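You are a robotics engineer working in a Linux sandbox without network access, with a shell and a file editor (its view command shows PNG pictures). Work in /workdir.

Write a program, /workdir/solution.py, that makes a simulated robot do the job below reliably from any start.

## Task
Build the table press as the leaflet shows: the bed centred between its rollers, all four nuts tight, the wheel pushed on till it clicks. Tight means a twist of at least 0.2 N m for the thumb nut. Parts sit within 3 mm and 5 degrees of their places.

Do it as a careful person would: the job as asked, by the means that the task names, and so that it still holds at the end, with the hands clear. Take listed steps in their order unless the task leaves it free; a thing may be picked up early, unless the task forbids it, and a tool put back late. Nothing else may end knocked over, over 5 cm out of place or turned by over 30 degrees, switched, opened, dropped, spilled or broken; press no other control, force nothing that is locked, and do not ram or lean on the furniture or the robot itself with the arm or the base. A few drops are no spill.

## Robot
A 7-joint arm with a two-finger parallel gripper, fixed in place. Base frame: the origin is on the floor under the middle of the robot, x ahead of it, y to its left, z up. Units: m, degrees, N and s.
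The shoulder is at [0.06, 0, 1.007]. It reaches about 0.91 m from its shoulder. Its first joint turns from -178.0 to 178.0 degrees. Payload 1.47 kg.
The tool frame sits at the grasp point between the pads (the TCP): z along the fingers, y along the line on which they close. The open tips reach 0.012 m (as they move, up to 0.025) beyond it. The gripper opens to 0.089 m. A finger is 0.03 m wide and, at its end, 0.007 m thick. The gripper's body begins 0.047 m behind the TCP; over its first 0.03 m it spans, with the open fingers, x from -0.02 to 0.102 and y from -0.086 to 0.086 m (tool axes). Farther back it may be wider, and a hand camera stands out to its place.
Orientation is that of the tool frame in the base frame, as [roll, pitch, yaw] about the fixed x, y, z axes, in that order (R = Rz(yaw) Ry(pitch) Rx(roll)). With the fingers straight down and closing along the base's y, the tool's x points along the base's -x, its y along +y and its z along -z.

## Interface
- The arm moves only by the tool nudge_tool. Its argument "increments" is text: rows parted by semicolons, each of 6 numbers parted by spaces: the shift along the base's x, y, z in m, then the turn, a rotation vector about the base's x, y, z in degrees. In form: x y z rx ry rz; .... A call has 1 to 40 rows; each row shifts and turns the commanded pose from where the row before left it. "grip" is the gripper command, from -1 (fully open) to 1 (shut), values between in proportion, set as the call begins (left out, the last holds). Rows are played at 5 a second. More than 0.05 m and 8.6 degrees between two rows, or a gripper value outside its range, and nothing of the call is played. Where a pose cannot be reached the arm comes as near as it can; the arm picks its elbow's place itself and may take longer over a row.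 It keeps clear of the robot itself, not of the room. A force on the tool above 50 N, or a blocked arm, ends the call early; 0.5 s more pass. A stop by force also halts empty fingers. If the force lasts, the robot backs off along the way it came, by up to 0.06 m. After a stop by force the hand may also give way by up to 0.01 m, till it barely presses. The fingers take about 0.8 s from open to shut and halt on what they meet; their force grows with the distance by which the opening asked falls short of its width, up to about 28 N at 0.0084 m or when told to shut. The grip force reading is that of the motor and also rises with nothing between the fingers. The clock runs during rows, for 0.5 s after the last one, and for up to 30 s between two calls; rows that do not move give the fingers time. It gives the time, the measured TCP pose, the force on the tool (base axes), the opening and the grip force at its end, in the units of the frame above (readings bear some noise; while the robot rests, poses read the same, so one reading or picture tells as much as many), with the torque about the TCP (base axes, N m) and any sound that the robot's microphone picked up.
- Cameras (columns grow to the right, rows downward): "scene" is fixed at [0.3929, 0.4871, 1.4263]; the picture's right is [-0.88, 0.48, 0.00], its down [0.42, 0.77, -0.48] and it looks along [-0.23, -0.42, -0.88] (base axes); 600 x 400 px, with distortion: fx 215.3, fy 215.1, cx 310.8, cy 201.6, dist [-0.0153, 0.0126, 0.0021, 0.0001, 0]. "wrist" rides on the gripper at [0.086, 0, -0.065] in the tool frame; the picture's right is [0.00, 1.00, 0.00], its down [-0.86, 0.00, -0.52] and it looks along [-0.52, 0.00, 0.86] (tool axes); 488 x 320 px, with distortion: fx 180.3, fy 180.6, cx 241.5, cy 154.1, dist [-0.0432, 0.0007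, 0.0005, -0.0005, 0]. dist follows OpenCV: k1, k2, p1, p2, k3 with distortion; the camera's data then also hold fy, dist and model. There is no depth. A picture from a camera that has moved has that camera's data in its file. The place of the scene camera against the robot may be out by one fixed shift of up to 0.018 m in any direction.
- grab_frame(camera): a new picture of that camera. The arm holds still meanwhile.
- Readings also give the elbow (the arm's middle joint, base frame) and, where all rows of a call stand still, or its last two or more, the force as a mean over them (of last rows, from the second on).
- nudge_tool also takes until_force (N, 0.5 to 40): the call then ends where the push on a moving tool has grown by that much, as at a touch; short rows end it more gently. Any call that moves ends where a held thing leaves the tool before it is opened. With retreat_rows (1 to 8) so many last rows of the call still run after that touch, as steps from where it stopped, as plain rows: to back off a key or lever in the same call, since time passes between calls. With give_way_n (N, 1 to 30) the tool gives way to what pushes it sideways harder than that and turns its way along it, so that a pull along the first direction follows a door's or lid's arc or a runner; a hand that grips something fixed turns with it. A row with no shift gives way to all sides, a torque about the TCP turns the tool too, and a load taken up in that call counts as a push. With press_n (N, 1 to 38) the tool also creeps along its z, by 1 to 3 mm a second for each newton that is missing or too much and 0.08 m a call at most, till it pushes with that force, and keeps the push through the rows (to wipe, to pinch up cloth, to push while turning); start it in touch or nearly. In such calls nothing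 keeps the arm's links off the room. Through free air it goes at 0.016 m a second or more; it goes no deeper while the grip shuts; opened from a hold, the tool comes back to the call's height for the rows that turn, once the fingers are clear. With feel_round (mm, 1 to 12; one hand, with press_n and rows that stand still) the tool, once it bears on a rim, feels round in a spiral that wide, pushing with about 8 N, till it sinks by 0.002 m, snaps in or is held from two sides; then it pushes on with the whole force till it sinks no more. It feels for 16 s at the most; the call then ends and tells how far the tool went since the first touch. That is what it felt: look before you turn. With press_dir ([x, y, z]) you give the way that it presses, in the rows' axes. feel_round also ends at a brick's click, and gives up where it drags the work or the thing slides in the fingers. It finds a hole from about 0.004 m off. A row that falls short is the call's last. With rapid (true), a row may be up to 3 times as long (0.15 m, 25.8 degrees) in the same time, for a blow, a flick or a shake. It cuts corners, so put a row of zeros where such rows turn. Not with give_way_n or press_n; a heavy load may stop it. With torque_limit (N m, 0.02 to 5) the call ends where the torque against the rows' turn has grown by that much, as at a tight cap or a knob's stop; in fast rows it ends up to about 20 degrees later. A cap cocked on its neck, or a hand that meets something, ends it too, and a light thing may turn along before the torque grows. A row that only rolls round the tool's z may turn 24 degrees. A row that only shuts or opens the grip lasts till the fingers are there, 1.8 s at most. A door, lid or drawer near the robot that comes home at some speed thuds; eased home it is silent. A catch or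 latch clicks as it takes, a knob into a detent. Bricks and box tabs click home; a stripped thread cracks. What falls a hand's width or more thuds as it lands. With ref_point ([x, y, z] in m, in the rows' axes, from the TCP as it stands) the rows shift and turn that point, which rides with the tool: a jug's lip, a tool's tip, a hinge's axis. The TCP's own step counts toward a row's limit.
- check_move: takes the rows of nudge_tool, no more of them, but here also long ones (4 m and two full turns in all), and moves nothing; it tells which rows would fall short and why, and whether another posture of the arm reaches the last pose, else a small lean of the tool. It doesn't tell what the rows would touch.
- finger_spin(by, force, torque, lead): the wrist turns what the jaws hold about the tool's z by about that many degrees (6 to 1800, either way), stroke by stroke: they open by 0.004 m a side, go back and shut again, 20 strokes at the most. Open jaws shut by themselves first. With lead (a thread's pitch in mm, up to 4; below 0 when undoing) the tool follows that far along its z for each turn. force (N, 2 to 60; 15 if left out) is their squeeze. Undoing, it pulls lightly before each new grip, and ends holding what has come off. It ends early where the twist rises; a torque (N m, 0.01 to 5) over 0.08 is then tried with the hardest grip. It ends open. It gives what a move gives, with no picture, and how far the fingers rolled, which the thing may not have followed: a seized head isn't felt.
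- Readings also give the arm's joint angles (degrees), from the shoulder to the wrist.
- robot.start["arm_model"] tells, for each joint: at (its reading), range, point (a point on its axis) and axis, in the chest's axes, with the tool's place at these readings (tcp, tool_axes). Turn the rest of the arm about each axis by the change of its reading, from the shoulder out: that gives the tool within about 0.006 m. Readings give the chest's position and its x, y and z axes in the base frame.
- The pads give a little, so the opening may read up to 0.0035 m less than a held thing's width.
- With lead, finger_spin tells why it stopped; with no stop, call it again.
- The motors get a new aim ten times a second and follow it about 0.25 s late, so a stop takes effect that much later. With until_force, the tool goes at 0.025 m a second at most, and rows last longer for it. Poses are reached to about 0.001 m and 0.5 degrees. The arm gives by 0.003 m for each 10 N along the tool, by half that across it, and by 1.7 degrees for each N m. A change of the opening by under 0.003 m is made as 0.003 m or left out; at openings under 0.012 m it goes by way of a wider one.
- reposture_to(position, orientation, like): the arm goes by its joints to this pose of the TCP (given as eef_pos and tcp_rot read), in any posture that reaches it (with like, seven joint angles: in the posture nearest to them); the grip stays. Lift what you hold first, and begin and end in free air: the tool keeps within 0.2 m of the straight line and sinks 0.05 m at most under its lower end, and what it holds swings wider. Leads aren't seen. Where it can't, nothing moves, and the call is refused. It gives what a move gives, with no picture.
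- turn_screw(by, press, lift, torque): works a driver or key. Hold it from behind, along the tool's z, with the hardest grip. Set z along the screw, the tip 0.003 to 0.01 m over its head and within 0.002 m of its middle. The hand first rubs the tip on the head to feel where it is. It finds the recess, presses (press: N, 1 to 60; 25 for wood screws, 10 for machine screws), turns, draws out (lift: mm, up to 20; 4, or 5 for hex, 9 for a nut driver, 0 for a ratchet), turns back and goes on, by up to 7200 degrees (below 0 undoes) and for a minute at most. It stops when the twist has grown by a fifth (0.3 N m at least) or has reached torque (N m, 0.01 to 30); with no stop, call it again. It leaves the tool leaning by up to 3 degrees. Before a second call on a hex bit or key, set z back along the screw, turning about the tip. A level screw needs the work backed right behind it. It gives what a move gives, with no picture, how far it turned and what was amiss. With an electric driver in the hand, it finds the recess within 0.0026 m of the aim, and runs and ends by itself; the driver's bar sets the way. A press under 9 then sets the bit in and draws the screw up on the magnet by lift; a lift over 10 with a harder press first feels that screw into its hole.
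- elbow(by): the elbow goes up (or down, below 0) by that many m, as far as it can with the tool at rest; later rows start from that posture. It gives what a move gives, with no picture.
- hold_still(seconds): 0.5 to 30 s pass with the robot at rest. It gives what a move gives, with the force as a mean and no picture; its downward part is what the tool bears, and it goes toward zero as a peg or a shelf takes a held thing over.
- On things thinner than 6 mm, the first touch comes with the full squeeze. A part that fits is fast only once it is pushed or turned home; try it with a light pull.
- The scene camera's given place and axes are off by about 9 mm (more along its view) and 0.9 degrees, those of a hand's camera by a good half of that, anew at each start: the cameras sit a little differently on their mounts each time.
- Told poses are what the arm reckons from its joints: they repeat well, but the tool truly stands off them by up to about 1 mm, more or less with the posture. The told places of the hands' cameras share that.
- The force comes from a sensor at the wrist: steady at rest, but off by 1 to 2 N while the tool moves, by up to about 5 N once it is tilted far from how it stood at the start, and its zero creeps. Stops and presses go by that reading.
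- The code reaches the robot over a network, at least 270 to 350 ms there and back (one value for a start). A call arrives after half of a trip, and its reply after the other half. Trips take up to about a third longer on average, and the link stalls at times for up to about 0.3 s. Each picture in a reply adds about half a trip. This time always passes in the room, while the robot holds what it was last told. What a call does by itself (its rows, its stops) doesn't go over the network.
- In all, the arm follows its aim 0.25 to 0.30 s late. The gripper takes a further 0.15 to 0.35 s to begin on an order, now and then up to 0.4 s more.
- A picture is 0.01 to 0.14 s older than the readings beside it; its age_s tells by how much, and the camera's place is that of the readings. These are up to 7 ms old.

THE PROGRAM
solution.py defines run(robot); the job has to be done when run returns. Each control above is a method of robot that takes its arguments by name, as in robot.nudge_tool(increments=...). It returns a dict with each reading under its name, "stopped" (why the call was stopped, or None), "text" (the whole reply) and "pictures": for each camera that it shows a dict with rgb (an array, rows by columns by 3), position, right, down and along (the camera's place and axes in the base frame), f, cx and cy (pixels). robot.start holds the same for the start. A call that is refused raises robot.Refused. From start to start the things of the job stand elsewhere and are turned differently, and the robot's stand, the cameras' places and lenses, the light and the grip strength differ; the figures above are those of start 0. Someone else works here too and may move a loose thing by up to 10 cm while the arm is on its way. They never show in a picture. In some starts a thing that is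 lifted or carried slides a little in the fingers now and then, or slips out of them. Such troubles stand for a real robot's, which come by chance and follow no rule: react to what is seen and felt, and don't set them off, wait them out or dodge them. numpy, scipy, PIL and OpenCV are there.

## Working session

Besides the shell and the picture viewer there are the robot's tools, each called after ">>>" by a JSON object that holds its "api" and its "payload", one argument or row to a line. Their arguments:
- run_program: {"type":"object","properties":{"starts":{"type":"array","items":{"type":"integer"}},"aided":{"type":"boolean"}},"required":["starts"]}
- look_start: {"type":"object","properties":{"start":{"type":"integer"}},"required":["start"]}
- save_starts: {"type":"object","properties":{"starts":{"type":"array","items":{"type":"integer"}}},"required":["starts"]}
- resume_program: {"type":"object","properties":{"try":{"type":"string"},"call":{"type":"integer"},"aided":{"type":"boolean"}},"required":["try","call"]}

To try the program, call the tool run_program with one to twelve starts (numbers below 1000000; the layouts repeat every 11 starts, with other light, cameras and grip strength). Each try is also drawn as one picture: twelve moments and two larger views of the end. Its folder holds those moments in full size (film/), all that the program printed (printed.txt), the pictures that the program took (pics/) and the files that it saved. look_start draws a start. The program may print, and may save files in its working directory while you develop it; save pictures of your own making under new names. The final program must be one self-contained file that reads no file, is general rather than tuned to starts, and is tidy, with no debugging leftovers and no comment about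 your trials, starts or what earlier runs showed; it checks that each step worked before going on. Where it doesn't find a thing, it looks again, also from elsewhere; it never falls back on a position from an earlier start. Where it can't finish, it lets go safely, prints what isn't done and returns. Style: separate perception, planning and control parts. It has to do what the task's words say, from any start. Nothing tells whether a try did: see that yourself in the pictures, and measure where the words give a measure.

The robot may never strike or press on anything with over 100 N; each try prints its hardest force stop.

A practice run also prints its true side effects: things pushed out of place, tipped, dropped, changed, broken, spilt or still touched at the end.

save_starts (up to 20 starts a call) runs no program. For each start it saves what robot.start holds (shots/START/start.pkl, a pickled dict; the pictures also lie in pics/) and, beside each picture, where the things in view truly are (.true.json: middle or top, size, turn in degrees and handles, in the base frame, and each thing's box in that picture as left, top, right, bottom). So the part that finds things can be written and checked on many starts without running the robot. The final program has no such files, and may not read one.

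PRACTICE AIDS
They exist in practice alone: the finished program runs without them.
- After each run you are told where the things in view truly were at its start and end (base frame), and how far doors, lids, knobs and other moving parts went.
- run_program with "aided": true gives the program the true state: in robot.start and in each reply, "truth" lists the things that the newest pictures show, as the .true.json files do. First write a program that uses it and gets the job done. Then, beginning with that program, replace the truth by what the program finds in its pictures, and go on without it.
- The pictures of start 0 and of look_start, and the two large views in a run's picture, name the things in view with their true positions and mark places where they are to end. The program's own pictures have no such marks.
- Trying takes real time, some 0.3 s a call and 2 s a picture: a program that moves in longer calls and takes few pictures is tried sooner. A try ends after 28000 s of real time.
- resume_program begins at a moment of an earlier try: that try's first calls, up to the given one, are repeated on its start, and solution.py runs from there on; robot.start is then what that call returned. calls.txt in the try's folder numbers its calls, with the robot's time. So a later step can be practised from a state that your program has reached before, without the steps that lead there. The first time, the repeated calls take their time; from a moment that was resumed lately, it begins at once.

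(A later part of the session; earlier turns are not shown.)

```bash
cd /workdir && ls && ls dev dev/src && wc -l dev/src/*
```

```text
dev
pics
runs
shots
solution.py
start0
dev:
cam0.py
col0.py
crop.py
dbg.py
env.py
ex1.py
kin0.py
lab2.pkl
lab7.pkl
label.py
lib0.py
meas.pkl
measure.py
mkviews.py
shapes_fit.py
sheet.py
src
views.py

dev/src:
a_geometry.py
b_parts.py
c_camera.py
d_fit.py
  277 dev/src/a_geometry.py
  129 dev/src/b_parts.py
   95 dev/src/c_camera.py
  184 dev/src/d_fit.py
  685 total
```

```bash
cd /workdir/dev && cat src/a_geometry.py src/b_parts.py
```

```text
"""Builds the table press of the leaflet with a 7-joint arm and its wrist camera.

Layout of this file:
  1. geometry   - poses, solids and the shapes of the parts and of the hand
  2. perception - pictures in, poses out
  3. planning   - poses in, grasps and paths out
  4. control    - the only code that moves the robot
  5. the job    - the leaflet's steps, each one checked

Lengths are in metres, angles in degrees, poses are 4 x 4 matrices.
"""
import itertools
from dataclasses import dataclass, field

import cv2
import numpy as np
from scipy.spatial.transform import Rotation

# =============================================================================
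# 1. Geometry
# =============================================================================

MM = 0.001
X, Y, Z = np.eye(3)


def unit(v):
    v = np.asarray(v, float)
    return v / np.maximum(np.linalg.norm(v, axis=-1, keepdims=True), 1e-12)


def pose(axes=np.eye(3), origin=(0, 0, 0)):
    t = np.eye(4)
    t[:3, :3], t[:3, 3] = axes, origin
    return t


def shift(*offset):
    return pose(origin=np.ravel(offset))


def turn(axis, degrees, about=(0, 0, 0)):
    axes = cv2.Rodrigues(unit(axis) * np.radians(degrees))[0]
    return pose(axes, about - axes @ np.asarray(about, float))


def inverse(t):
    return pose(t[:3, :3].T, -t[:3, :3].T @ t[:3, 3])


def carry(t, points):
    return np.asarray(points) @ t[:3, :3].T + t[:3, 3]


def rotation_vector(axes):
    return Rotation.from_matrix(axes[:3, :3]).as_rotvec()


def twist(step, about=(0, 0, 0)):
    """The motion that shifts by step[:3] and turns by step[3:] (radians) about a point."""
    return shift(step[:3]) @ turn(step[3:], np.degrees(np.linalg.norm(step[3:])), about)


def distance(a, b):
    return float(np.linalg.norm(a[:3, 3] - b[:3, 3]))


def angle(a, b):
    return float(np.degrees(np.linalg.norm(rotation_vector(a[:3, :3].T @ b[:3, :3]))))


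def angle_of(u, v):
    return float(np.degrees(np.arccos(np.clip(unit(u) @ unit(v), -1, 1))))


def aligning(u, v, about=(0, 0, 0)):
    """The least turn that takes the direction u to v."""
    axis = np.cross(u, v)
    if np.linalg.norm(axis) < 1e-9:
        axis = np.cross(u, X if abs(unit(u)[0]) < 0.9 else Y)
    return turn(axis, angle_of(u, v), about)


def blend(a, b, share):
    axes = cv2.Rodrigues(share * rotation_vector(b[:3, :3] @ a[:3, :3].T))[0] @ a[:3, :3]
    return pose(axes, a[:3, 3] + share * (b[:3, 3] - a[:3, 3]))


def heading(v):
    return float(np.degrees(np.arctan2(v[1], v[0])))


def wrap(degrees):
    return (degrees + 180) % 360 - 180


BOX, ROD, BALL = range(3)


class Solids:
    """A set of boxes, rods (along their own z) and balls."""

    def __init__(self, kind=(), centre=(), axes=(), half=()):
        self.kind = np.array(kind, int)
        self.centre = np.reshape(centre, (-1, 3))
        self.axes = np.reshape(axes, (-1, 3, 3))
        self.half = np.reshape(half, (-1, 3))

    def __len__(self):
        return len(self.kind)

    def __getitem__(self, which):
        return Solids(self.kind[which], self.centre[which], self.axes[which], self.half[which])

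    def __add__(self, other):
        return joined([self, other])

    def at(self, t):
        return Solids(self.kind, carry(t, self.centre), t[:3, :3] @ self.axes, self.half)

    def grown(self, by):
        return Solids(self.kind, self.centre, self.axes, self.half + by)

    def extent(self, direction):
        """How far the solids reach along a direction."""
        d = direction @ self.axes
        boxes = (np.abs(d) * self.half).sum(1)
        rods = np.hypot(d[:, 0], d[:, 1]) * self.half[:, 0] + np.abs(d[:, 2]) * self.half[:, 2]
        return float((self.centre @ direction + np.choose(self.kind, [boxes, rods, self.half[:, 0]])).max())

    def crossings(self, starts, ends):
        """Where (0 to 1) each segment first lies inside each solid; infinite where it never does."""
        o = np.einsum('nsi,sij->nsj', starts[:, None] - self.centre, self.axes)
        d = np.einsum('ni,sij->nsj', ends - starts, self.axes)
        d = np.where(np.abs(d) < 1e-12, 1e-12, d)
        a, b = (-self.half - o) / d, (self.half - o) / d
        enter, leave = np.minimum(a, b).max(-1), np.maximum(a, b).min(-1)
        curved = np.array([[0, 0, 0], [1, 1, 0], [1, 1, 1]])[self.kind]
        dd = (d * d * curved).sum(-1) + 1e-30
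        od = (o * d * curved).sum(-1)
        root = od ** 2 - dd * ((o * o * curved).sum(-1) - self.half[:, 0] ** 2)
        span = np.sqrt(np.maximum(root, 0))
        is_round = self.kind != BOX
        enter = np.maximum(np.where(is_round, np.maximum(enter, (-od - span) / dd), enter), 0)
        leave = np.minimum(np.where(is_round, np.minimum(leave, (-od + span) / dd), leave), 1)
        return np.where(enter < leave, enter, np.inf)

    def hide(self, points, eye):
        """Which points can't be seen from the eye."""
        if not len(self) or not len(points):
            return np.zeros(len(points), bool)
        return np.isfinite(self.crossings(points, np.broadcast_to(eye, points.shape))).any(1)

    def contain(self, points):
        return np.isfinite(self.crossings(points, points + 1e-7)).any(1)

    def gaps(self, other, enough=0.03):
        """For each solid, the room (up to `enough`) that its box leaves to the other boxes."""
        offset = other.centre[None] - self.centre[:, None]
        outside = np.abs(np.einsum('abi,bij->abj', offset, other.axes)) - other.half
        rough = np.linalg.norm(np.maximum(outside, 0), axis=-1) - np.linalg.norm(self.half, axis=1)[:, None]
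        i, j = np.nonzero(rough < enough)
        r = np.einsum('nji,njk->nik', self.axes[i], other.axes[j])
        t = np.einsum('nji,nj->ni', self.axes[i], offset[i, j])
        q, a, b = np.abs(r), self.half[i], other.half[j]
        own_faces = np.abs(t) - a - np.einsum('nik,nk->ni', q, b)
        other_faces = np.abs(np.einsum('ni,nik->nk', t, r)) - b - np.einsum('nik,ni->nk', q, a)
        u, v = [1, 2, 0], [2, 0, 1]
        edges = (np.abs(t[:, v, None] * r[:, u] - t[:, u, None] * r[:, v])
                 - a[:, u, None] * q[:, v] - a[:, v, None] * q[:, u]
                 - b[:, None, u] * q[:, :, v] - b[:, None, v] * q[:, :, u])
        sine = np.sqrt(np.maximum(1 - r * r, 0))
        edges = np.where(sine > 0.01, edges / np.maximum(sine, 0.01), -1).reshape(-1, 9)
        room = np.full(len(self), float(enough))
        np.minimum.at(room, i, np.hstack([own_faces, other_faces, edges]).max(1))
        return room


def joined(sets):
    sets = [Solids(), *sets]
    return Solids(*(np.concatenate([getattr(s, name) for s in sets]) for name in ('kind', 'centre', 'axes', 'half')))


def box(x, y, z):
    """A box from three spans in mm; a single number is a width about zero."""
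    spans = np.array([(-s / 2, s / 2) if np.isscalar(s) else s for s in (x, y, z)], float) * MM
    return Solids([BOX], spans.mean(1), np.eye(3), np.abs(spans[:, 1] - spans[:, 0]) / 2)


def rod(start, end, diameter):
    """A rod between two points, in mm."""
    start, end = np.array(start) * MM, np.array(end) * MM
    half = [diameter * MM / 2, diameter * MM / 2, np.linalg.norm(end - start) / 2]
    return Solids([ROD], (start + end) / 2, aligning(Z, end - start)[:3, :3], half)


def ball(centre, diameter):
    return Solids([BALL], np.array(centre) * MM, np.eye(3), [diameter * MM / 2] * 3)


def spread(half, spacing):
    """Evenly spread places from -half to half, without the ends."""
    count = max(1, int(2 * half / spacing + 0.37))
    return ((np.arange(count) + 0.5) / count * 2 - 1) * half


def ring(radius, spacing):
    a = spread(np.pi, min(spacing / radius, 0.5))
    return np.c_[np.cos(a), np.sin(a), 0 * a]


class Shape:
    """Solids with holes, and the lines along which a picture of them shows edges."""

    def __init__(self, solids, holes=(), spacing=2):
        self.solids, self.holes, self.spacing = joined(solids), joined(holes), spacing * MM
        edges = [self._creases(self.solids[[i]]) for i in range(len(self.solids))]
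        edges += [self._creases(self.holes[[i]], hollow=True) for i in range(len(self.holes))]
        points, one, other = np.concatenate(edges, axis=1)
        seam = (self.solids.contain(points + (one - other) * 0.1 * MM)
                | self.solids.contain(points + (other - one) * 0.1 * MM))
        seam &= ~self.holes.grown(0.2 * MM).contain(points)
        self.creases = points[~seam], one[~seam], other[~seam]
        low, high = (s * np.array([self.solids.extent(s * a) for a in (X, Y, Z)]) for s in (-1, 1))
        self.middle, self.radius = (low + high) / 2, np.linalg.norm(high - low) / 2

    def _creases(self, solid, hollow=False):
        """Points on a solid's sharp edges, with the normals of the two faces that meet there."""
        half, rows = solid.half[0], [np.zeros((3, 0, 3))]
        if solid.kind[0] == BOX:
            for k, s, t in itertools.product(range(3), (-1, 1), (-1, 1)):
                along, one, other = np.roll(np.eye(3), -k, axis=0) * [[1], [s], [t]]
                points = np.outer(spread(half[k], self.spacing), along) + (one + other) * half
                rows.append(np.broadcast_arrays(points, one, other))
        elif solid.kind[0] == ROD:
            out = ring(half[0], self.spacing)
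            for end in (Z, -Z):
                rows.append(np.broadcast_arrays((out + end) * half, end, end if hollow else out))
        creases = np.concatenate(rows, axis=1) @ solid.axes[0].T
        creases[0] += solid.centre[0]
        return creases

    def lines(self, eye):
        """Edge points as seen from an eye: places, directions, which face the eye, which are outline."""
        points, one, other = self.creases
        sight = unit(eye - points)
        a, b = (one * sight).sum(1), (other * sight).sum(1)
        along = np.cross(one, other)
        flat = np.linalg.norm(along, axis=1) < 0.5
        if flat.any():
            nearest = np.linalg.norm(points[flat, None] - self.holes.centre, axis=-1).argmin(1)
            along[flat] = unit(np.cross(one[flat], points[flat] - self.holes.centre[nearest]))
        rows = [(points, along, np.maximum(a, b) > 0.05, (np.minimum(a, b) < 0) | flat)]
        for kind, centre, axes, half in zip(*vars(self.solids).values()):
            if kind == BOX:
                continue
            axis, to_eye = axes[:, 2], eye - centre
            if kind == ROD:
                to_eye = to_eye - axis * (to_eye @ axis)
            lean = min(half[0] / max(np.linalg.norm(to_eye), 1e-9), 1)
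            if kind == ROD:
                steps = spread(half[2], self.spacing)
                sides = np.outer(np.repeat([1, -1], len(steps)), unit(np.cross(axis, to_eye)))
                middle, along = centre + np.outer(np.tile(steps, 2), axis), np.broadcast_to(axis, sides.shape)
            else:
                sides = ring(half[0], self.spacing) @ aligning(Z, to_eye)[:3, :3].T
                middle, along = centre, unit(np.cross(to_eye, sides))
            points = middle + half[0] * (lean * unit(to_eye) + np.sqrt(1 - lean ** 2) * sides)
            rows.append((points, along, np.full(len(points), lean < 1), np.ones(len(points), bool)))
        return tuple(np.concatenate(column) for column in zip(*rows))

    def seen_lines(self, eye):
        points, along, facing, outline = self.lines(eye)
        seen = np.flatnonzero(facing)
        lifted = points[seen] + unit(eye - points[seen]) * 0.3 * MM
        seen = seen[~self.solids.grown(-0.1 * MM).hide(lifted, eye)]
        return points[seen], along[seen], outline[seen], seen


# ---- the parts, as measured (mm) ----

BENCH_HEIGHT = 0.740
BOARD_HEIGHT = 0.748
SIDES = (1, -1)
STUDS = [(66 * sx, 42 * sy) for sx in SIDES for sy in SIDES]
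HALF_TURN = (pose(), turn(Z, 180))
QUARTER_TURNS = tuple(turn(Z, a) for a in range(0, 360, 90))


@dataclass(eq=False)
class Part:
    """A kind of part."""
    name: str
    shape: Shape
    colour: str
    swatch: Solids                  # where it has that colour
    alike: tuple = HALF_TURN        # turns that leave it as it was
    ups: tuple = (Z,)               # its own directions that point up when it lies still
    round_about: object = None      # an axis about which its turn doesn't matter
    holds: list = field(default_factory=list)


@dataclass(eq=False)
class Hold:
    """Where the pads can close on a part: along `axis`, on a patch of faces `width` apart."""
    axis: np.ndarray
    width: float
    patch: Solids


def _base():
    plate = box(168.6, 149.3, (0, 13.4))
    label = box(62, (-68.5, -55.5), (13.3, 13.8))
    studs = [rod((x, y, 12), (x, y, 127), 7.6) for x, y in STUDS]
    return Part('base', Shape([plate, label, *studs], spacing=3), 'grey', box(120, 100, (12, 13.4)), alike=(pose(),))


def _frame():
    cheeks = [box(16, (7.5 * s, 53.8 * s), (0, 89.6)) for s in SIDES]
    ledges = [box((7.5, 18.7), (21 * s, 53 * s), (28, 37.6)) for s in SIDES]
    holes = [rod((0, 42 * s, 0), (0, 42 * s, 89.6), 9) for s in SIDES]
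    holds = [Hold(X, 16 * MM, joined(cheeks))]
    holds += [Hold(Y, 46.5 * MM, box(16, (7.5 * s, 54 * s), (45, 90))) for s in SIDES]
    return Part('side frame', Shape([*cheeks, box(16, 15.1, (0, 14.4)), *ledges], holes, 2.5), 'green', joined(cheeks),
                alike=(pose(),), ups=(Z, X, -X, Y, -Y), holds=holds)


def _roller(name, colour, right_end, alike):
    body = rod((-50.2, 0, 0), (50.2, 0, 0), 31.9)
    solids = [body, rod((-56, 0, 0), (56, 0, 0), 20.7), rod((-77, 0, 0), (right_end, 0, 0), 13.8)]
    return Part(name, Shape(solids), colour, body, alike, round_about=X, holds=[Hold(Y, 32 * MM, box(100, 32, 4))])


def _bed():
    plate = box(111.7, 189.5, (0, 5.7))
    handles = [box(42.6, (82.9 * s, 93.6 * s), (5, 23.2)) for s in SIDES]
    holds = [Hold(Y, 12 * MM, box(44, (82.3 * s, 94.3 * s), (6, 24))) for s in SIDES]
    return Part('bed', Shape([plate, *handles], spacing=3), 'brown', box(100, 150, (4, 5.7)), holds=holds)


def _block():
    solids = [box(16.5, 13.7, (0, 21.6))] + [box((8.5 * s, 11.3 * s), 21.6, (5.2, 21.6)) for s in SIDES]
    holds = [Hold(X, 23 * MM, box(23, 22, (5, 22))), Hold(Y, 22 * MM, box(23, 22, (5, 22)))]
    return Part('bearing block', Shape(solids, spacing=1.2), 'brass', joined(solids), ups=(Z, Y, X, -Z), holds=holds)


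def _bar():
    body = box(16, 108, (0, 9.8))
    solids = [body, rod((0, 0, 9), (0, 0, 18), 5.9), rod((0, 0, 17.1), (0, 0, 25), 14.8)]
    holes = [rod((0, 42 * s, 0), (0, 42 * s, 9.8), 9.1) for s in SIDES]
    holds = [Hold(X, 16 * MM, box(16, 108, (0, 10))), Hold(Y, 15 * MM, box(3, 15, (17, 26)))]
    return Part('bridge bar', Shape(solids, holes, 1.5), 'black', body, ups=(Z, X), holds=holds)


def _nut():
    body = rod((0, 0, 4.5), (0, 0, 14.6), 26.4)
    shape = Shape([body, rod((0, 0, 0), (0, 0, 5), 16)], [rod((0, 0, 0), (0, 0, 14.6), 8.1)], 1.2)
    return Part('thumb nut', shape, 'brass', body, (pose(),), (Z, -Z, X), Z, [Hold(Y, 26.3 * MM, box(7, 26, (4.5, 14.6)))])


def _wheel():
    hub = rod((0, 0, 0), (0, 0, 33), 27.7)
    ends = [(34 * sx, 34 * sy, 8) for sx in SIDES for sy in SIDES]
    solids = [hub] + [rod((0, 0, 8), end, 6.8) for end in ends] + [ball(end, 15) for end in ends]
    holds = [Hold(axis, 28 * MM, box(*(4 + 24 * axis[:2]), (2, 33))) for axis in (X, Y)]
    return Part('star wheel', Shape(solids, spacing=1.5), 'red', hub, QUARTER_TURNS, (Z, -Z), holds=holds)


def _leaflet():
    sheet = box(420, (-0.5, 0.5), (0, 300)).at(turn(X, -32.3))
    return Part('leaflet', Shape([sheet], spacing=8), 'white', sheet, (pose(),))


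BASE, FRAME, BED, BLOCK, BAR, NUT, WHEEL = _base(), _frame(), _bed(), _block(), _bar(), _nut(), _wheel()
BARE_ROLLER = _roller('bare roller', 'steel', 77, HALF_TURN)
FELTED_ROLLER = _roller('felted roller', 'felt', 97.2, (pose(),))
BOARD = Part('board', Shape([box(270, 310, (0, 8))], spacing=8), 'wood', box(260, 300, (7, 8)))
LEAFLET = _leaflet()


# ---- the hand, in the tool's frame (mm) ----

WIDEST = 0.0889


def tip_reach(opening):
    """How far the fingertips reach beyond the grasp point; the fingers swing on links."""
    return np.sqrt(0.055 ** 2 - (opening / 2 - 0.009) ** 2) - 0.0299


def fingers(opening):
    tip, inner = tip_reach(opening) / MM, opening / 2 / MM
    steps = [(30, 0, 7, -14, 0), (30, 0, 10, -39, -14), (36, 4, 20, -54, -39), (36, 4, 35, -75, -52)]
    return joined(box(wide, (s * (inner + a), s * (inner + b)), (tip + top, tip + end))
                  for wide, a, b, top, end in steps for s in SIDES)


def hand(opening):
    """The fingers, the links, the body, the camera on its stalk and the wrist."""
    return joined([fingers(opening), box(40, opening / MM + 84, (-100, -47)), box(80, 112, (-150, -77)),
                   box((66, 104), 40, (-90, -47)), box((40, 95), 20, (-160, -80)),
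                   box((-75, -40), 70, (-160, -85)), box(100, 100, (-290, -150))])


def hand_in_view(opening):
    return (fingers(opening) + box(40, opening / MM + 84, (-100, -47))).grown(1.2 * MM)
```

```bash
cd /workdir/dev && cat src/c_camera.py src/d_fit.py
```

```text
# =============================================================================
# 2. Perception
# =============================================================================


class Mount:
    """The wrist camera's place on the hand: as told, and as calibrated."""

    def __init__(self, told):
        self.told, self.place = told, told.copy()


def camera_pose(picture):
    axes = Rotation.from_matrix(np.c_[picture['right'], picture['down'], picture['along']])
    return pose(axes.as_matrix(), picture['position'])


class View:
    """One picture of the wrist camera."""

    def __init__(self, picture, mount, opening):
        self.mount, self.opening = mount, opening
        self.tool = camera_pose(picture) @ inverse(mount.told)
        self.focal = np.array([picture['f'], picture['fy']])
        self.centre = np.array([picture['cx'], picture['cy']])
        self.distortion = np.array(picture['dist'], float)
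        self.rgb = np.asarray(picture['rgb'], np.float32)
        self.size = np.array(self.rgb.shape[1::-1])
        tone = cv2.GaussianBlur(self.rgb, (0, 0), 0.6)
        red, green, blue = np.moveaxis(np.log(tone + 40), -1, 0)
        self.contrast = np.dstack([(red + 2 * green + blue) / 4, 1.5 * (red - green), green - blue])
        self._fields = {}

    def edge_field(self, blur):
        """Edge directions as doubled angles, so that clutter cancels out, smeared by `blur` pixels."""
        if 0 not in self._fields:
            gx, gy = (cv2.Sobel(self.contrast, -1, k, 1 - k, scale=1 / 8) for k in (1, 0))
            doubled = np.dstack([(gx * gx - gy * gy).sum(-1), 2 * (gx * gy).sum(-1)])
            self._fields[0] = doubled / (np.linalg.norm(doubled, axis=-1, keepdims=True) + 0.035 ** 2)
        level = max(1, round(blur))
        if level not in self._fields:
            self._fields[level] = cv2.GaussianBlur(self._fields[0], (0, 0), 0.8 * level) * (1 + 0.25 * level)
        return self._fields[level]

    @property
    def camera(self):
        return self.tool @ self.mount.place

    @property
    def eye(self):
        return self.camera[:3, 3]

    def project(self, points):
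        local = carry(inverse(self.camera), points)
        flat = local[..., :2] / np.maximum(local[..., 2:], 1e-4)
        x, y = flat[..., 0], flat[..., 1]
        k1, k2, p1, p2, _ = self.distortion
        r2 = np.minimum(x * x + y * y, 4)
        bent = flat * (1 + k1 * r2 + k2 * r2 * r2)[..., None]
        bent += np.stack([2 * p1 * x * y + p2 * (r2 + 2 * np.minimum(x * x, 4)),
                          2 * p2 * x * y + p1 * (r2 + 2 * np.minimum(y * y, 4))], -1).clip(-0.05, 0.05)
        return bent * self.focal + self.centre

    def rays(self, pixels):
        matrix = np.array([[self.focal[0], 0, self.centre[0]], [0, self.focal[1], self.centre[1]], [0, 0, 1]])
        flat = cv2.undistortPoints(np.array(pixels, float).reshape(-1, 1, 2), matrix, self.distortion)[:, 0]
        return unit(np.c_[flat, np.ones(len(flat))]) @ self.camera[:3, :3].T

    def inside(self, pixels, margin=3):
        return ((pixels >= margin) & (pixels <= self.size - 1 - margin)).all(-1)


def sample(image, pixels):
    """The image's values at any array of (column, row) places."""
    flat = np.asarray(pixels, np.float32).reshape(-1, 2)
    padded = np.resize(flat, (len(flat) // 1024 + 1, 1024, 2))
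    values = cv2.remap(image, padded[..., 0], padded[..., 1], cv2.INTER_LINEAR, borderMode=cv2.BORDER_REPLICATE)
    return values.reshape(-1, *image.shape[2:])[:len(flat)].reshape(pixels.shape[:-1] + image.shape[2:])


def edges_across(view, pixels, normals, reach):
    """The three strongest edges across each line element: offsets in pixels, and strengths."""
    steps = np.arange(-reach - 1, reach + 1.01, 0.5)
    places = pixels[:, None] + steps[:, None] * normals[:, None]
    along = normals[:, None, ::-1] * [-1, 1]
    left, middle, right = (sample(view.contrast, places + k * along) for k in (-1, 0, 1))
    profile = (left + middle + right) / 3
    across = np.linalg.norm(profile[:, 2:] - profile[:, :-2], axis=-1)
    slanted = np.linalg.norm(right - left, axis=-1)[:, 1:-1] / 2
    before, here, after = across[:, :-2], across[:, 1:-1], across[:, 2:]
    strength = np.where((here > before) & (here >= after), np.maximum(here - slanted[:, 1:-1], 0), 0)
    offset = steps[2:-2] + 0.25 * (after - before) / np.maximum(2 * here - before - after, 1e-9)
    best = np.argsort(-strength, axis=1)[:, :3]
    return np.take_along_axis(offset, best, 1).clip(-reach, reach), np.take_along_axis(strength, best, 1)


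# ---- fitting shapes to edges ----

@dataclass(eq=False)
class Body:
    """A shape being fitted. Its pose is in the room, or in the tool's frame while it is held."""
    shape: Shape
    pose: np.ndarray
    play: tuple = (10, 10, 10, 20, 20, 20)      # how far it may be off: mm and degrees, in its own axes
    held: bool = False
    support: float = 0.0                        # the share of its outline that the pictures show
    count: int = 0                              # of so many outline points in view

    def __post_init__(self):
        self.expected = self.pose.copy()

    def pose_in(self, view):
        return view.tool @ self.pose if self.held else self.pose


def visible_lines(shape, where, view, screen, margin):
    """A shape's edge points that a view shows: places, pixels, normals in the picture, outline flags."""
    points, along, outline, _ = shape.seen_lines(carry(inverse(where), view.eye))
    points, along = carry(where, points), along @ where[:3, :3].T
    pixels = view.project(points)
    keep = np.flatnonzero(view.inside(pixels, margin))
    lifted = points[keep] + unit(view.eye - points[keep]) * 0.8 * MM
    keep = keep[~(screen + hand_in_view(view.opening).at(view.tool)).hide(lifted, view.eye)]
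    slope = view.project(points[keep] + along[keep] * 1e-5) - pixels[keep]
    return points[keep], pixels[keep], unit(slope)[:, ::-1] * [1, -1], outline[keep]


def pixel_gradient(view, points):
    """How the pixels of points change with their places: n x 2 x 3."""
    moved = view.project(points[:, None] + np.vstack([np.zeros(3), np.eye(3) * 1e-6]))
    return np.swapaxes(moved[:, 1:] - moved[:, :1], 1, 2) / 1e-6


def near_sight(screen, shape, where, view):
    """Those solids of a screen that could come between a shape and the camera."""
    middle = carry(where, shape.middle)
    if not len(screen):
        return screen
    return screen[np.isfinite(screen.grown(shape.radius).crossings(middle[None], view.eye[None])[0])]


class EdgeMatch:
    """Edge points of one body in one view, each with the picture's edges that lie near it."""

    def __init__(self, body, view, screen, reach):
        self.body, self.view, where = body, view, body.pose_in(view)
        screen = near_sight(screen, body.shape, where, view)
        points, self.pixels, self.normals, self.outline = visible_lines(body.shape, where, view, screen, reach + 2)
        self.local = carry(inverse(where), points)
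        self.offsets, strengths = edges_across(view, self.pixels, self.normals, reach)
        self.trust = np.clip((strengths - 0.012) / 0.04, 0, 1) * (0.7 + 0.3 * np.minimum(strengths / 0.15, 1))

    def misses(self, tolerance):
        """For each point, how far the likeliest edge is off (pixels) and how much that counts."""
        points = carry(self.body.pose_in(self.view), self.local)
        moved = ((self.view.project(points) - self.pixels) * self.normals).sum(1)
        miss = self.offsets - moved[:, None]
        weight = self.trust / (1 + (miss / tolerance) ** 2) ** 2
        rows, best = np.arange(len(miss)), weight.argmax(1)
        return points, miss[rows, best], weight[rows, best]

    def equations(self, tolerance):
        """Normal equations over the body's motion and the mount's, each in its own axes."""
        points, miss, weight = self.misses(tolerance)
        weight = weight * np.where(self.outline, 1, 0.5) / max(1.0, tolerance / 2) ** 2
        gradient = np.einsum('ni,nij->nj', self.normals, pixel_gradient(self.view, points))
        where, camera = self.body.pose_in(self.view), self.view.camera
        lever = points - carry(where, self.body.shape.middle)
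        rows = np.c_[gradient @ where[:3, :3], np.cross(lever, gradient) @ where[:3, :3],
                     -gradient @ camera[:3, :3], -np.cross(points - camera[:3, 3], gradient) @ camera[:3, :3],
                     gradient, miss]
        full = rows.T @ (rows * weight[:, None])
        arm_error = 0.02 * MM if self.body.held else 0.25 * MM
        arm = slice(12, 15)
        full -= full[:, arm] @ np.linalg.solve(full[arm, arm] + np.eye(3) / arm_error ** 2, full[arm])
        return full[:12, :12], full[:12, -1]


def _pull(current, expected, play, middle):
    """Normal equations that hold a pose near the expected one."""
    back = inverse(current) @ expected
    weight = 1 / np.r_[np.array(play[:3]) * MM, np.radians(play[3:])] ** 2
    return np.diag(weight), weight * np.r_[carry(back, middle) - middle, rotation_vector(back)]


def fit(bodies, views, screen=Solids(), reaches=(6, 4, 2.5), calibrate=False):
    """Moves the bodies, and the camera on its mount if asked, till their edges meet the pictures'."""
    mount, size = views[0].mount, 6 * len(bodies) + 6
    for reach in reaches:
        matches = []
        for (k, body), view in itertools.product(enumerate(bodies), views):
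            others = joined(other.shape.solids.at(other.pose_in(view)) for other in bodies if other is not body)
            matches.append((k, EdgeMatch(body, view, screen + others, reach)))
        for tolerance in reach * np.array([0.7, 0.55, 0.4, 0.33]):
            lhs, rhs = np.zeros((size, size)), np.zeros(size)
            for k, match in matches:
                index = np.r_[6 * k:6 * k + 6, size - 6:size]
                a, b = match.equations(tolerance)
                lhs[np.ix_(index, index)] += a
                rhs[index] += b
            pulls = [_pull(b.pose, b.expected, b.play, b.shape.middle) for b in bodies]
            pulls.append(_pull(mount.place, mount.told, (4, 4, 4, 1, 1, 1), np.zeros(3)))
            for k, (a, b) in enumerate(pulls):
                lhs[6 * k:6 * k + 6, 6 * k:6 * k + 6] += a
                rhs[6 * k:6 * k + 6] += b
            free = size if calibrate else size - 6
            steps = np.linalg.solve(lhs[:free, :free], rhs[:free]).reshape(-1, 6)
            for body, step in zip(bodies, steps):
                body.pose = body.pose @ twist(step, body.shape.middle)
            if calibrate:
                mount.place = mount.place @ twist(steps[-1])
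    for body in bodies:
        hits = np.concatenate([m.misses(1.6)[2][m.outline] for _, m in matches if m.body is body])
        body.count, body.support = len(hits), float(hits.sum() / (len(hits) + 8))
    return bodies


# ---- searching for a part's pose ----

def lying_poses(part, ups=None):
    """Every way in which a part can lie, with its middle over the origin and its underside at height zero."""
    poses = []
    for up in ups or part.ups:
        lying = aligning(up, Z) @ shift(-part.shape.middle)
        lying = shift(0, 0, part.shape.solids.at(lying).extent(-Z)) @ lying
        period = 360 // sum(angle_of(t[:3, :3] @ up, up) < 1 for t in part.alike)
        if part.round_about is not None and abs(part.round_about @ up) > 0.9:
            period = 1
        poses += [turn(Z, yaw) @ lying for yaw in np.arange(0, period, 7.5)]
    return poses


def outline_scores(shape, where, offsets, views, screen, tolerance):
    """How well edges in the views run along the shape's outline, for each of many shifts of one pose."""
    total, weight = np.zeros(len(offsets)), 15.0
    for view in views:
        points, pixels, normals, outline = visible_lines(shape, where, view, screen, 2)
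        keep = np.flatnonzero(outline)
        keep = keep[::len(keep) // 90 + 1]
        if len(keep):
            blur = tolerance * view.focal[0] / np.linalg.norm(points.mean(0) - view.eye)
            places = pixels[keep] + np.einsum('nij,oj->oni', pixel_gradient(view, points[keep]), offsets)
            nx, ny = normals[keep].T
            total += (sample(view.edge_field(blur), places) * np.c_[nx * nx - ny * ny, 2 * nx * ny]).sum((1, 2))
            weight += len(keep)
    return total / weight


def search(part, views, spot, window, screen=Solids(), ups=None, heights=(BENCH_HEIGHT, BOARD_HEIGHT), keep=4):
    """The likeliest poses of a part that lies within `window` of a spot, best first."""
    tolerance = max(0.055 * part.shape.radius, 1.2 * MM)
    steps = spread(window + tolerance, max(1.2 * tolerance, window / 12))
    offsets = np.array([(x, y, h - heights[0]) for x in steps for y in steps for h in heights])
    start = shift(spot[0], spot[1], heights[0])
    found = []
    for lying in lying_poses(part, ups):
        scores = outline_scores(part.shape, start @ lying, offsets, views, screen, tolerance)
        found.append((scores.max(), shift(offsets[scores.argmax()]) @ start @ lying))
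    distinct = []
    for _, where in sorted(found, key=lambda item: -item[0]):
        if len(distinct) < keep and not any(mismatch(part, where, other)[1] < 20 for other in distinct):
            distinct.append(where)
    return distinct


def nearest_alike(part, where, wanted):
    """The same placing of a part, described by the pose that is nearest to the wanted one."""
    options = [where @ t for t in part.alike]
    if part.round_about is not None:
        options = [pose((aligning(wanted[:3, :3] @ part.round_about, t[:3, :3] @ part.round_about) @ wanted)[:3, :3], t[:3, 3])
                   for t in options]
    return min(options, key=lambda t: angle(t, wanted))


def mismatch(part, where, wanted):
    """How far (m, degrees) a part is from a pose."""
    where = nearest_alike(part, where, wanted)
    return float(np.linalg.norm(carry(where, part.shape.middle) - carry(wanted, part.shape.middle))), angle(where, wanted)
```

```bash
cd /workdir/dev && cat env.py dbg.py label.py kin0.py lib0.py ex1.py
```

```text
import glob,os
os.environ.setdefault('OMP_NUM_THREADS','1'); os.environ.setdefault('OPENBLAS_NUM_THREADS','1')
for f in sorted(glob.glob('/workdir/dev/src/*.py'))+['/workdir/dev/dbg.py']: exec(compile(open(f).read(),f,'exec'))
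cv2.setNumThreads(1)
NAMES={'press base':BASE,'side frame':FRAME,'bare roller':BARE_ROLLER,'felted roller':FELTED_ROLLER,'press bed':BED,'bearing block':BLOCK,'bridge bar':BAR,'thumb nut':NUT,'star wheel':WHEEL,'roller board':BOARD,'frame board':BOARD,'press leaflet':LEAFLET}
def survey_set(s):
    m=Mount(told_mount(startof(s))); V=[View(loadpic(f),m,WIDEST) for f in wristfiles(f'009_start{s}')]
    return m,V,[t for t in json.load(open(f'/workdir/runs/009_start{s}/truth.json')) if t['name'] in NAMES]
import glob,json,sys,os,time,pickle
np.set_printoptions(precision=4,suppress=True,linewidth=170)
def loadpic(f):
    d=json.load(open(f.replace('.png','.json'))); d['rgb']=cv2.imread(f)[:,:,::-1].copy(); return d
def wristfiles(run): return sorted(glob.glob(glob.glob(f'/workdir/runs/{run}')[0]+'/pics/*wrist.png'))
def startof(s): return pickle.load(open(f'/workdir/shots/{s%11}/start.pkl','rb'))
def told_mount(start):
    return inverse(pose(Rotation.from_euler('xyz',start['tcp_rot'],degrees=True).as_matrix(),start['eef_pos']))@camera_pose(start['pictures']['wrist'])
def overlay(view,items,size=400,focus=None,label=''):
    pts=[]
    for shape,T in items:
        p=shape.seen_lines(carry(inverse(T),view.eye))[0]; pts.append(view.project(carry(T,p)))
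    u=pts[0] if focus is None else focus; u=u[view.inside(u,0)]
    if len(u)==0: u=np.array([[0,0],[487,319.]])
    c=(u.min(0)+u.max(0))/2; w=(u.max(0)-u.min(0)).max()*1.15+12; s=size/w
    M=np.array([[s,0,size/2-s*c[0]],[0,s,size/2-s*c[1]]])
    im=cv2.warpAffine((255*(view.rgb/255)**0.7).astype(np.uint8)[:,:,::-1],M,(size,size),flags=cv2.INTER_CUBIC)
    for k,u in enumerate(pts):
        for q in u@M[:,:2].T+M[:,2]:
            if np.abs(q).max()<2000: cv2.circle(im,(int(q[0]*8),int(q[1]*8)),8,[(255,0,255),(255,255,0),(0,255,255)][min(k,2)],-1,cv2.LINE_AA,3)
    cv2.putText(im,label,(4,16),0,0.5,(0,255,255),1); return im
def sheet(ims,name='a',cols=4):
    ims=list(ims)
    while len(ims)%cols: ims.append(ims[0]*0)
    cv2.imwrite(f'/workdir/pics/{name}.png',np.vstack([np.hstack(ims[i:i+cols]) for i in range(0,len(ims),cols)]))
exec(open('/workdir/dev/env.py').read())
out={}
for s in map(int,sys.argv[1:]):
    m,V,th=survey_set(s); t0=time.time()
    b=[t for t in th if t['name']=='press base'][0]
    B=Body(BASE.shape,shift(*b['centre'][:2],0.74)@turn(Z,b['yaw']),(10,10,0.3,0.3,0.3,5))
    fit([B],V[1:10],reaches=(6,4,3),calibrate=True); fit([B],V[1:],reaches=(10,7,5,3,2.5),calibrate=True)
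    d=inverse(m.told)@m.place; print(s,'mount',(d[:3,3]*1e3).round(1),np.degrees(rotation_vector(d)).round(2),'base',B.pose[:3,3],round(B.support,2),round(time.time()-t0,1))
    res=[]
    for t in th:
        P=NAMES[t['name']]; c=np.array(t['centre']); t0=time.time()
        if P is LEAFLET: c=c
        vs=sorted([v for v in V[1:10] if v.inside(v.project(c),15) and not hand_in_view(WIDEST).at(v.tool).hide(c[None],v.eye)[0]],key=lambda v:np.linalg.norm(v.eye-c))[:4]
        hs=search(P,vs,c,0.012 if P is not LEAFLET else 0.03,heights=(0.76,) if P is BED else (0.74,) if P in(BASE,BOARD,LEAFLET) else (0.74,0.748),keep=3,ups=(Z,) if P in(FRAME,WHEEL,NUT) else None)
        bs=sorted([fit([Body(P.shape,h)],vs,reaches=(4,2.5))[0] for h in hs],key=lambda b:-b.support); b=bs[0]
        mid=carry(b.pose,P.shape.middle)
        if len(sys.argv)<4: print('  %-14s n=%d err %s yaw %4.0f/%4.0f tilt %3.0f/%3.0f sup %s %.1fs'%(t['name'],len(vs),((mid-c)*1e3).round(0),heading(b.pose[:3,0]),t['yaw'],angle_of(b.pose[:3,2],Z),t['tilt'],[round(x.support,2) for x in bs],time.time()-t0))
        res.append((t['name'],b.pose,b.support))
    pickle.dump((m.place,res),open(f'/workdir/dev/lab{s}.pkl','wb'))
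class Kin:
    def __init__(s,start):
        m=start['arm_model']; s.q0=np.array(m['at']); s.rng=np.array(m['range'])
        c=np.array(start['chest position']); Rc=np.array(start['chest axes']).T
        s.pt=np.array(m['point'])@Rc.T+c; s.ax=np.array([unit(a) for a in m['axis']])@Rc.T
        s.tcp=Rc@np.array(m['tcp'])+c; s.R0=Rot.from_matrix(Rc@np.array(m['tool_axes']).T).as_matrix()
    def fk(s,q):
        R=np.eye(3); t=np.zeros(3); P=[];Ax=[]
        for i in range(7):
            P.append(R@s.pt[i]+t); Ax.append(R@s.ax[i])
            Ri=cv2.Rodrigues(s.ax[i]*np.radians(q[i]-s.q0[i]))[0]
            t=t+R@(s.pt[i]-Ri@s.pt[i]); R=R@Ri
        return R@s.tcp+t,R@s.R0,np.array(P),np.array(Ax)
    def ik(s,p,R,q=None,j3=0.0):
        if q is None:
            az=np.degrees(np.arctan2(p[1],p[0]-0.06)); h=np.degrees(np.arctan2(R[0,1],-R[1,1]))
            h=np.degrees(np.arctan2(R[1,1],R[0,1]))+90
            q=np.array([az,10,j3,80,0,70,(az-h+180)%360-180.])
        q=np.array(q,float); idx=[0,1,3,4,5,6]; q[2]=j3
        for it in range(60):
            a,b,P,Ax=s.fk(q)
            e=np.r_[p-a,0.3*cv2.Rodrigues(R@b.T)[0].ravel()]
            if np.linalg.norm(e)<1e-5: break
            J=np.c_[np.cross(Ax,a-P),0.3*Ax].T[:,idx]
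            dq=np.degrees(J.T@np.linalg.solve(J@J.T+1e-4*np.eye(6),e))
            q[idx]+=dq/max(1,np.abs(dq).max()/20)
        return q,np.linalg.norm(e)
import numpy as np, cv2, pickle, os, time
from scipy.spatial.transform import Rotation as Rot
CAM_P=np.array([0.086,0,-0.065]); CAM_R=np.array([[0,1,0],[-0.8554,0,-0.518],[-0.518,0,0.8554]]).T
def unit(v):
    v=np.asarray(v,float); return v/np.linalg.norm(v)
def rpy2R(r): return Rot.from_euler('xyz',r,degrees=True).as_matrix()
def R2rpy(R): return Rot.from_matrix(R).as_euler('xyz',degrees=True)
def Rz(a): return Rot.from_euler('z',a,degrees=True).as_matrix()
def down(yaw):
    # yaw: heading of tool x
    c,s=np.cos(np.radians(yaw)),np.sin(np.radians(yaw))
    return np.array([[c,s,0],[s,-c,0],[0,0,-1.]]).T
class Arm:
    def __init__(s,robot):
        s.r=robot; s.take(robot.start); s.p=s.mp.copy(); s.R=s.mR.copy(); s.n=0
    def take(s,d):
        s.d=d
        if 'eef_pos' in d: s.mp=np.array(d['eef_pos']); s.mR=rpy2R(d['tcp_rot'])
        return d
    def rows(s,p,R,step=0.045,astep=8):
        dp=p-s.p; rv=Rot.from_matrix(R@s.R.T).as_rotvec(degrees=True)
        n=int(max(1,np.ceil(np.linalg.norm(dp)/step),np.ceil(np.linalg.norm(rv)/astep)))
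        return [np.r_[dp,rv]/n]*n
    def go(s,p,R=None,step=0.045,astep=8,**k):
        p=np.array(p,float); R=s.R if R is None else R
        rows=s.rows(p,R,step,astep)
        for i in range(0,len(rows),40):
            d=s.take(s.r.nudge_tool(increments='; '.join(' '.join('%.6f'%x for x in r) for r in rows[i:i+40]),**k))
        s.p=p; s.R=R
        err=np.linalg.norm(s.mp-p); ae=np.degrees(Rot.from_matrix(s.mR@R.T).magnitude())
        if err>0.003 or ae>2 or d['stopped']:
            print('go err',err,ae,d['stopped'],d['joint angles']); s.p=s.mp.copy(); s.R=s.mR.copy()
        return d
    def look(s,cp,target,up,**k):
        a=unit(np.array(target)-cp); dn=-np.array(up,float); dn=unit(dn-a*(a@dn)); rt=np.cross(dn,a)
        R=np.c_[rt,dn,a]@CAM_R.T
        return s.go(cp-R@CAM_P,R,**k)
    def pic(s,name=None):
        d=s.r.grab_frame(camera='wrist'); return d
def run(robot):
    A=Arm(robot); T={}
    def note(d):
        for t in d.get('truth',[]): T[(t['name'],tuple(t['centre']))]=t
    note(robot.start)
    def view(az,rc,zc,tilt,j7=0):
        R=Rz(az)@Rot.from_euler('y',-tilt,degrees=True).as_matrix()@down(-j7)
        return np.array([0.06,0,0])+Rz(az)@[rc,0,zc]-R@CAM_P,R
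    p,R=view(20,0.45,1.15,10)
    d=A.take(robot.reposture_to(position=list(p),orientation=list(R2rpy(R)),like=[20,-20,0,110,0,80,0])); A.p=p; A.R=R
    print(d['time'],d['joint angles'])
    for az,rc,tilt in [(a,0.45,15) for a in (10,35,60,85)]+[(a,0.62,36) for a in (90,68,46,24,5)]:
        d=A.go(*view(az,rc,1.11,tilt)); print(d['joint angles']); note(A.pic())
    b=[t for t in T.values() if t['name']=='press base'][0]; c=np.array(b['centre']); az=np.degrees(np.arctan2(c[1],c[0]-0.06))
    A.go([c[0]*0.8,c[1]*0.8,1.0],down(az))
    for j7,tilt in ((0,0),(-60,0),(-120,0),(-90,25),(0,25),(90,25),(120,0),(60,0)):
        R=Rz(az)@Rot.from_euler('y',-tilt,degrees=True).as_matrix()@down(-j7)
        d=A.go(np.array([c[0],c[1],0.81])-R[:,2]*0.14,R); print(d['joint angles']); note(A.pic())
    import json; json.dump(list(T.values()),open('truth.json','w'))
```

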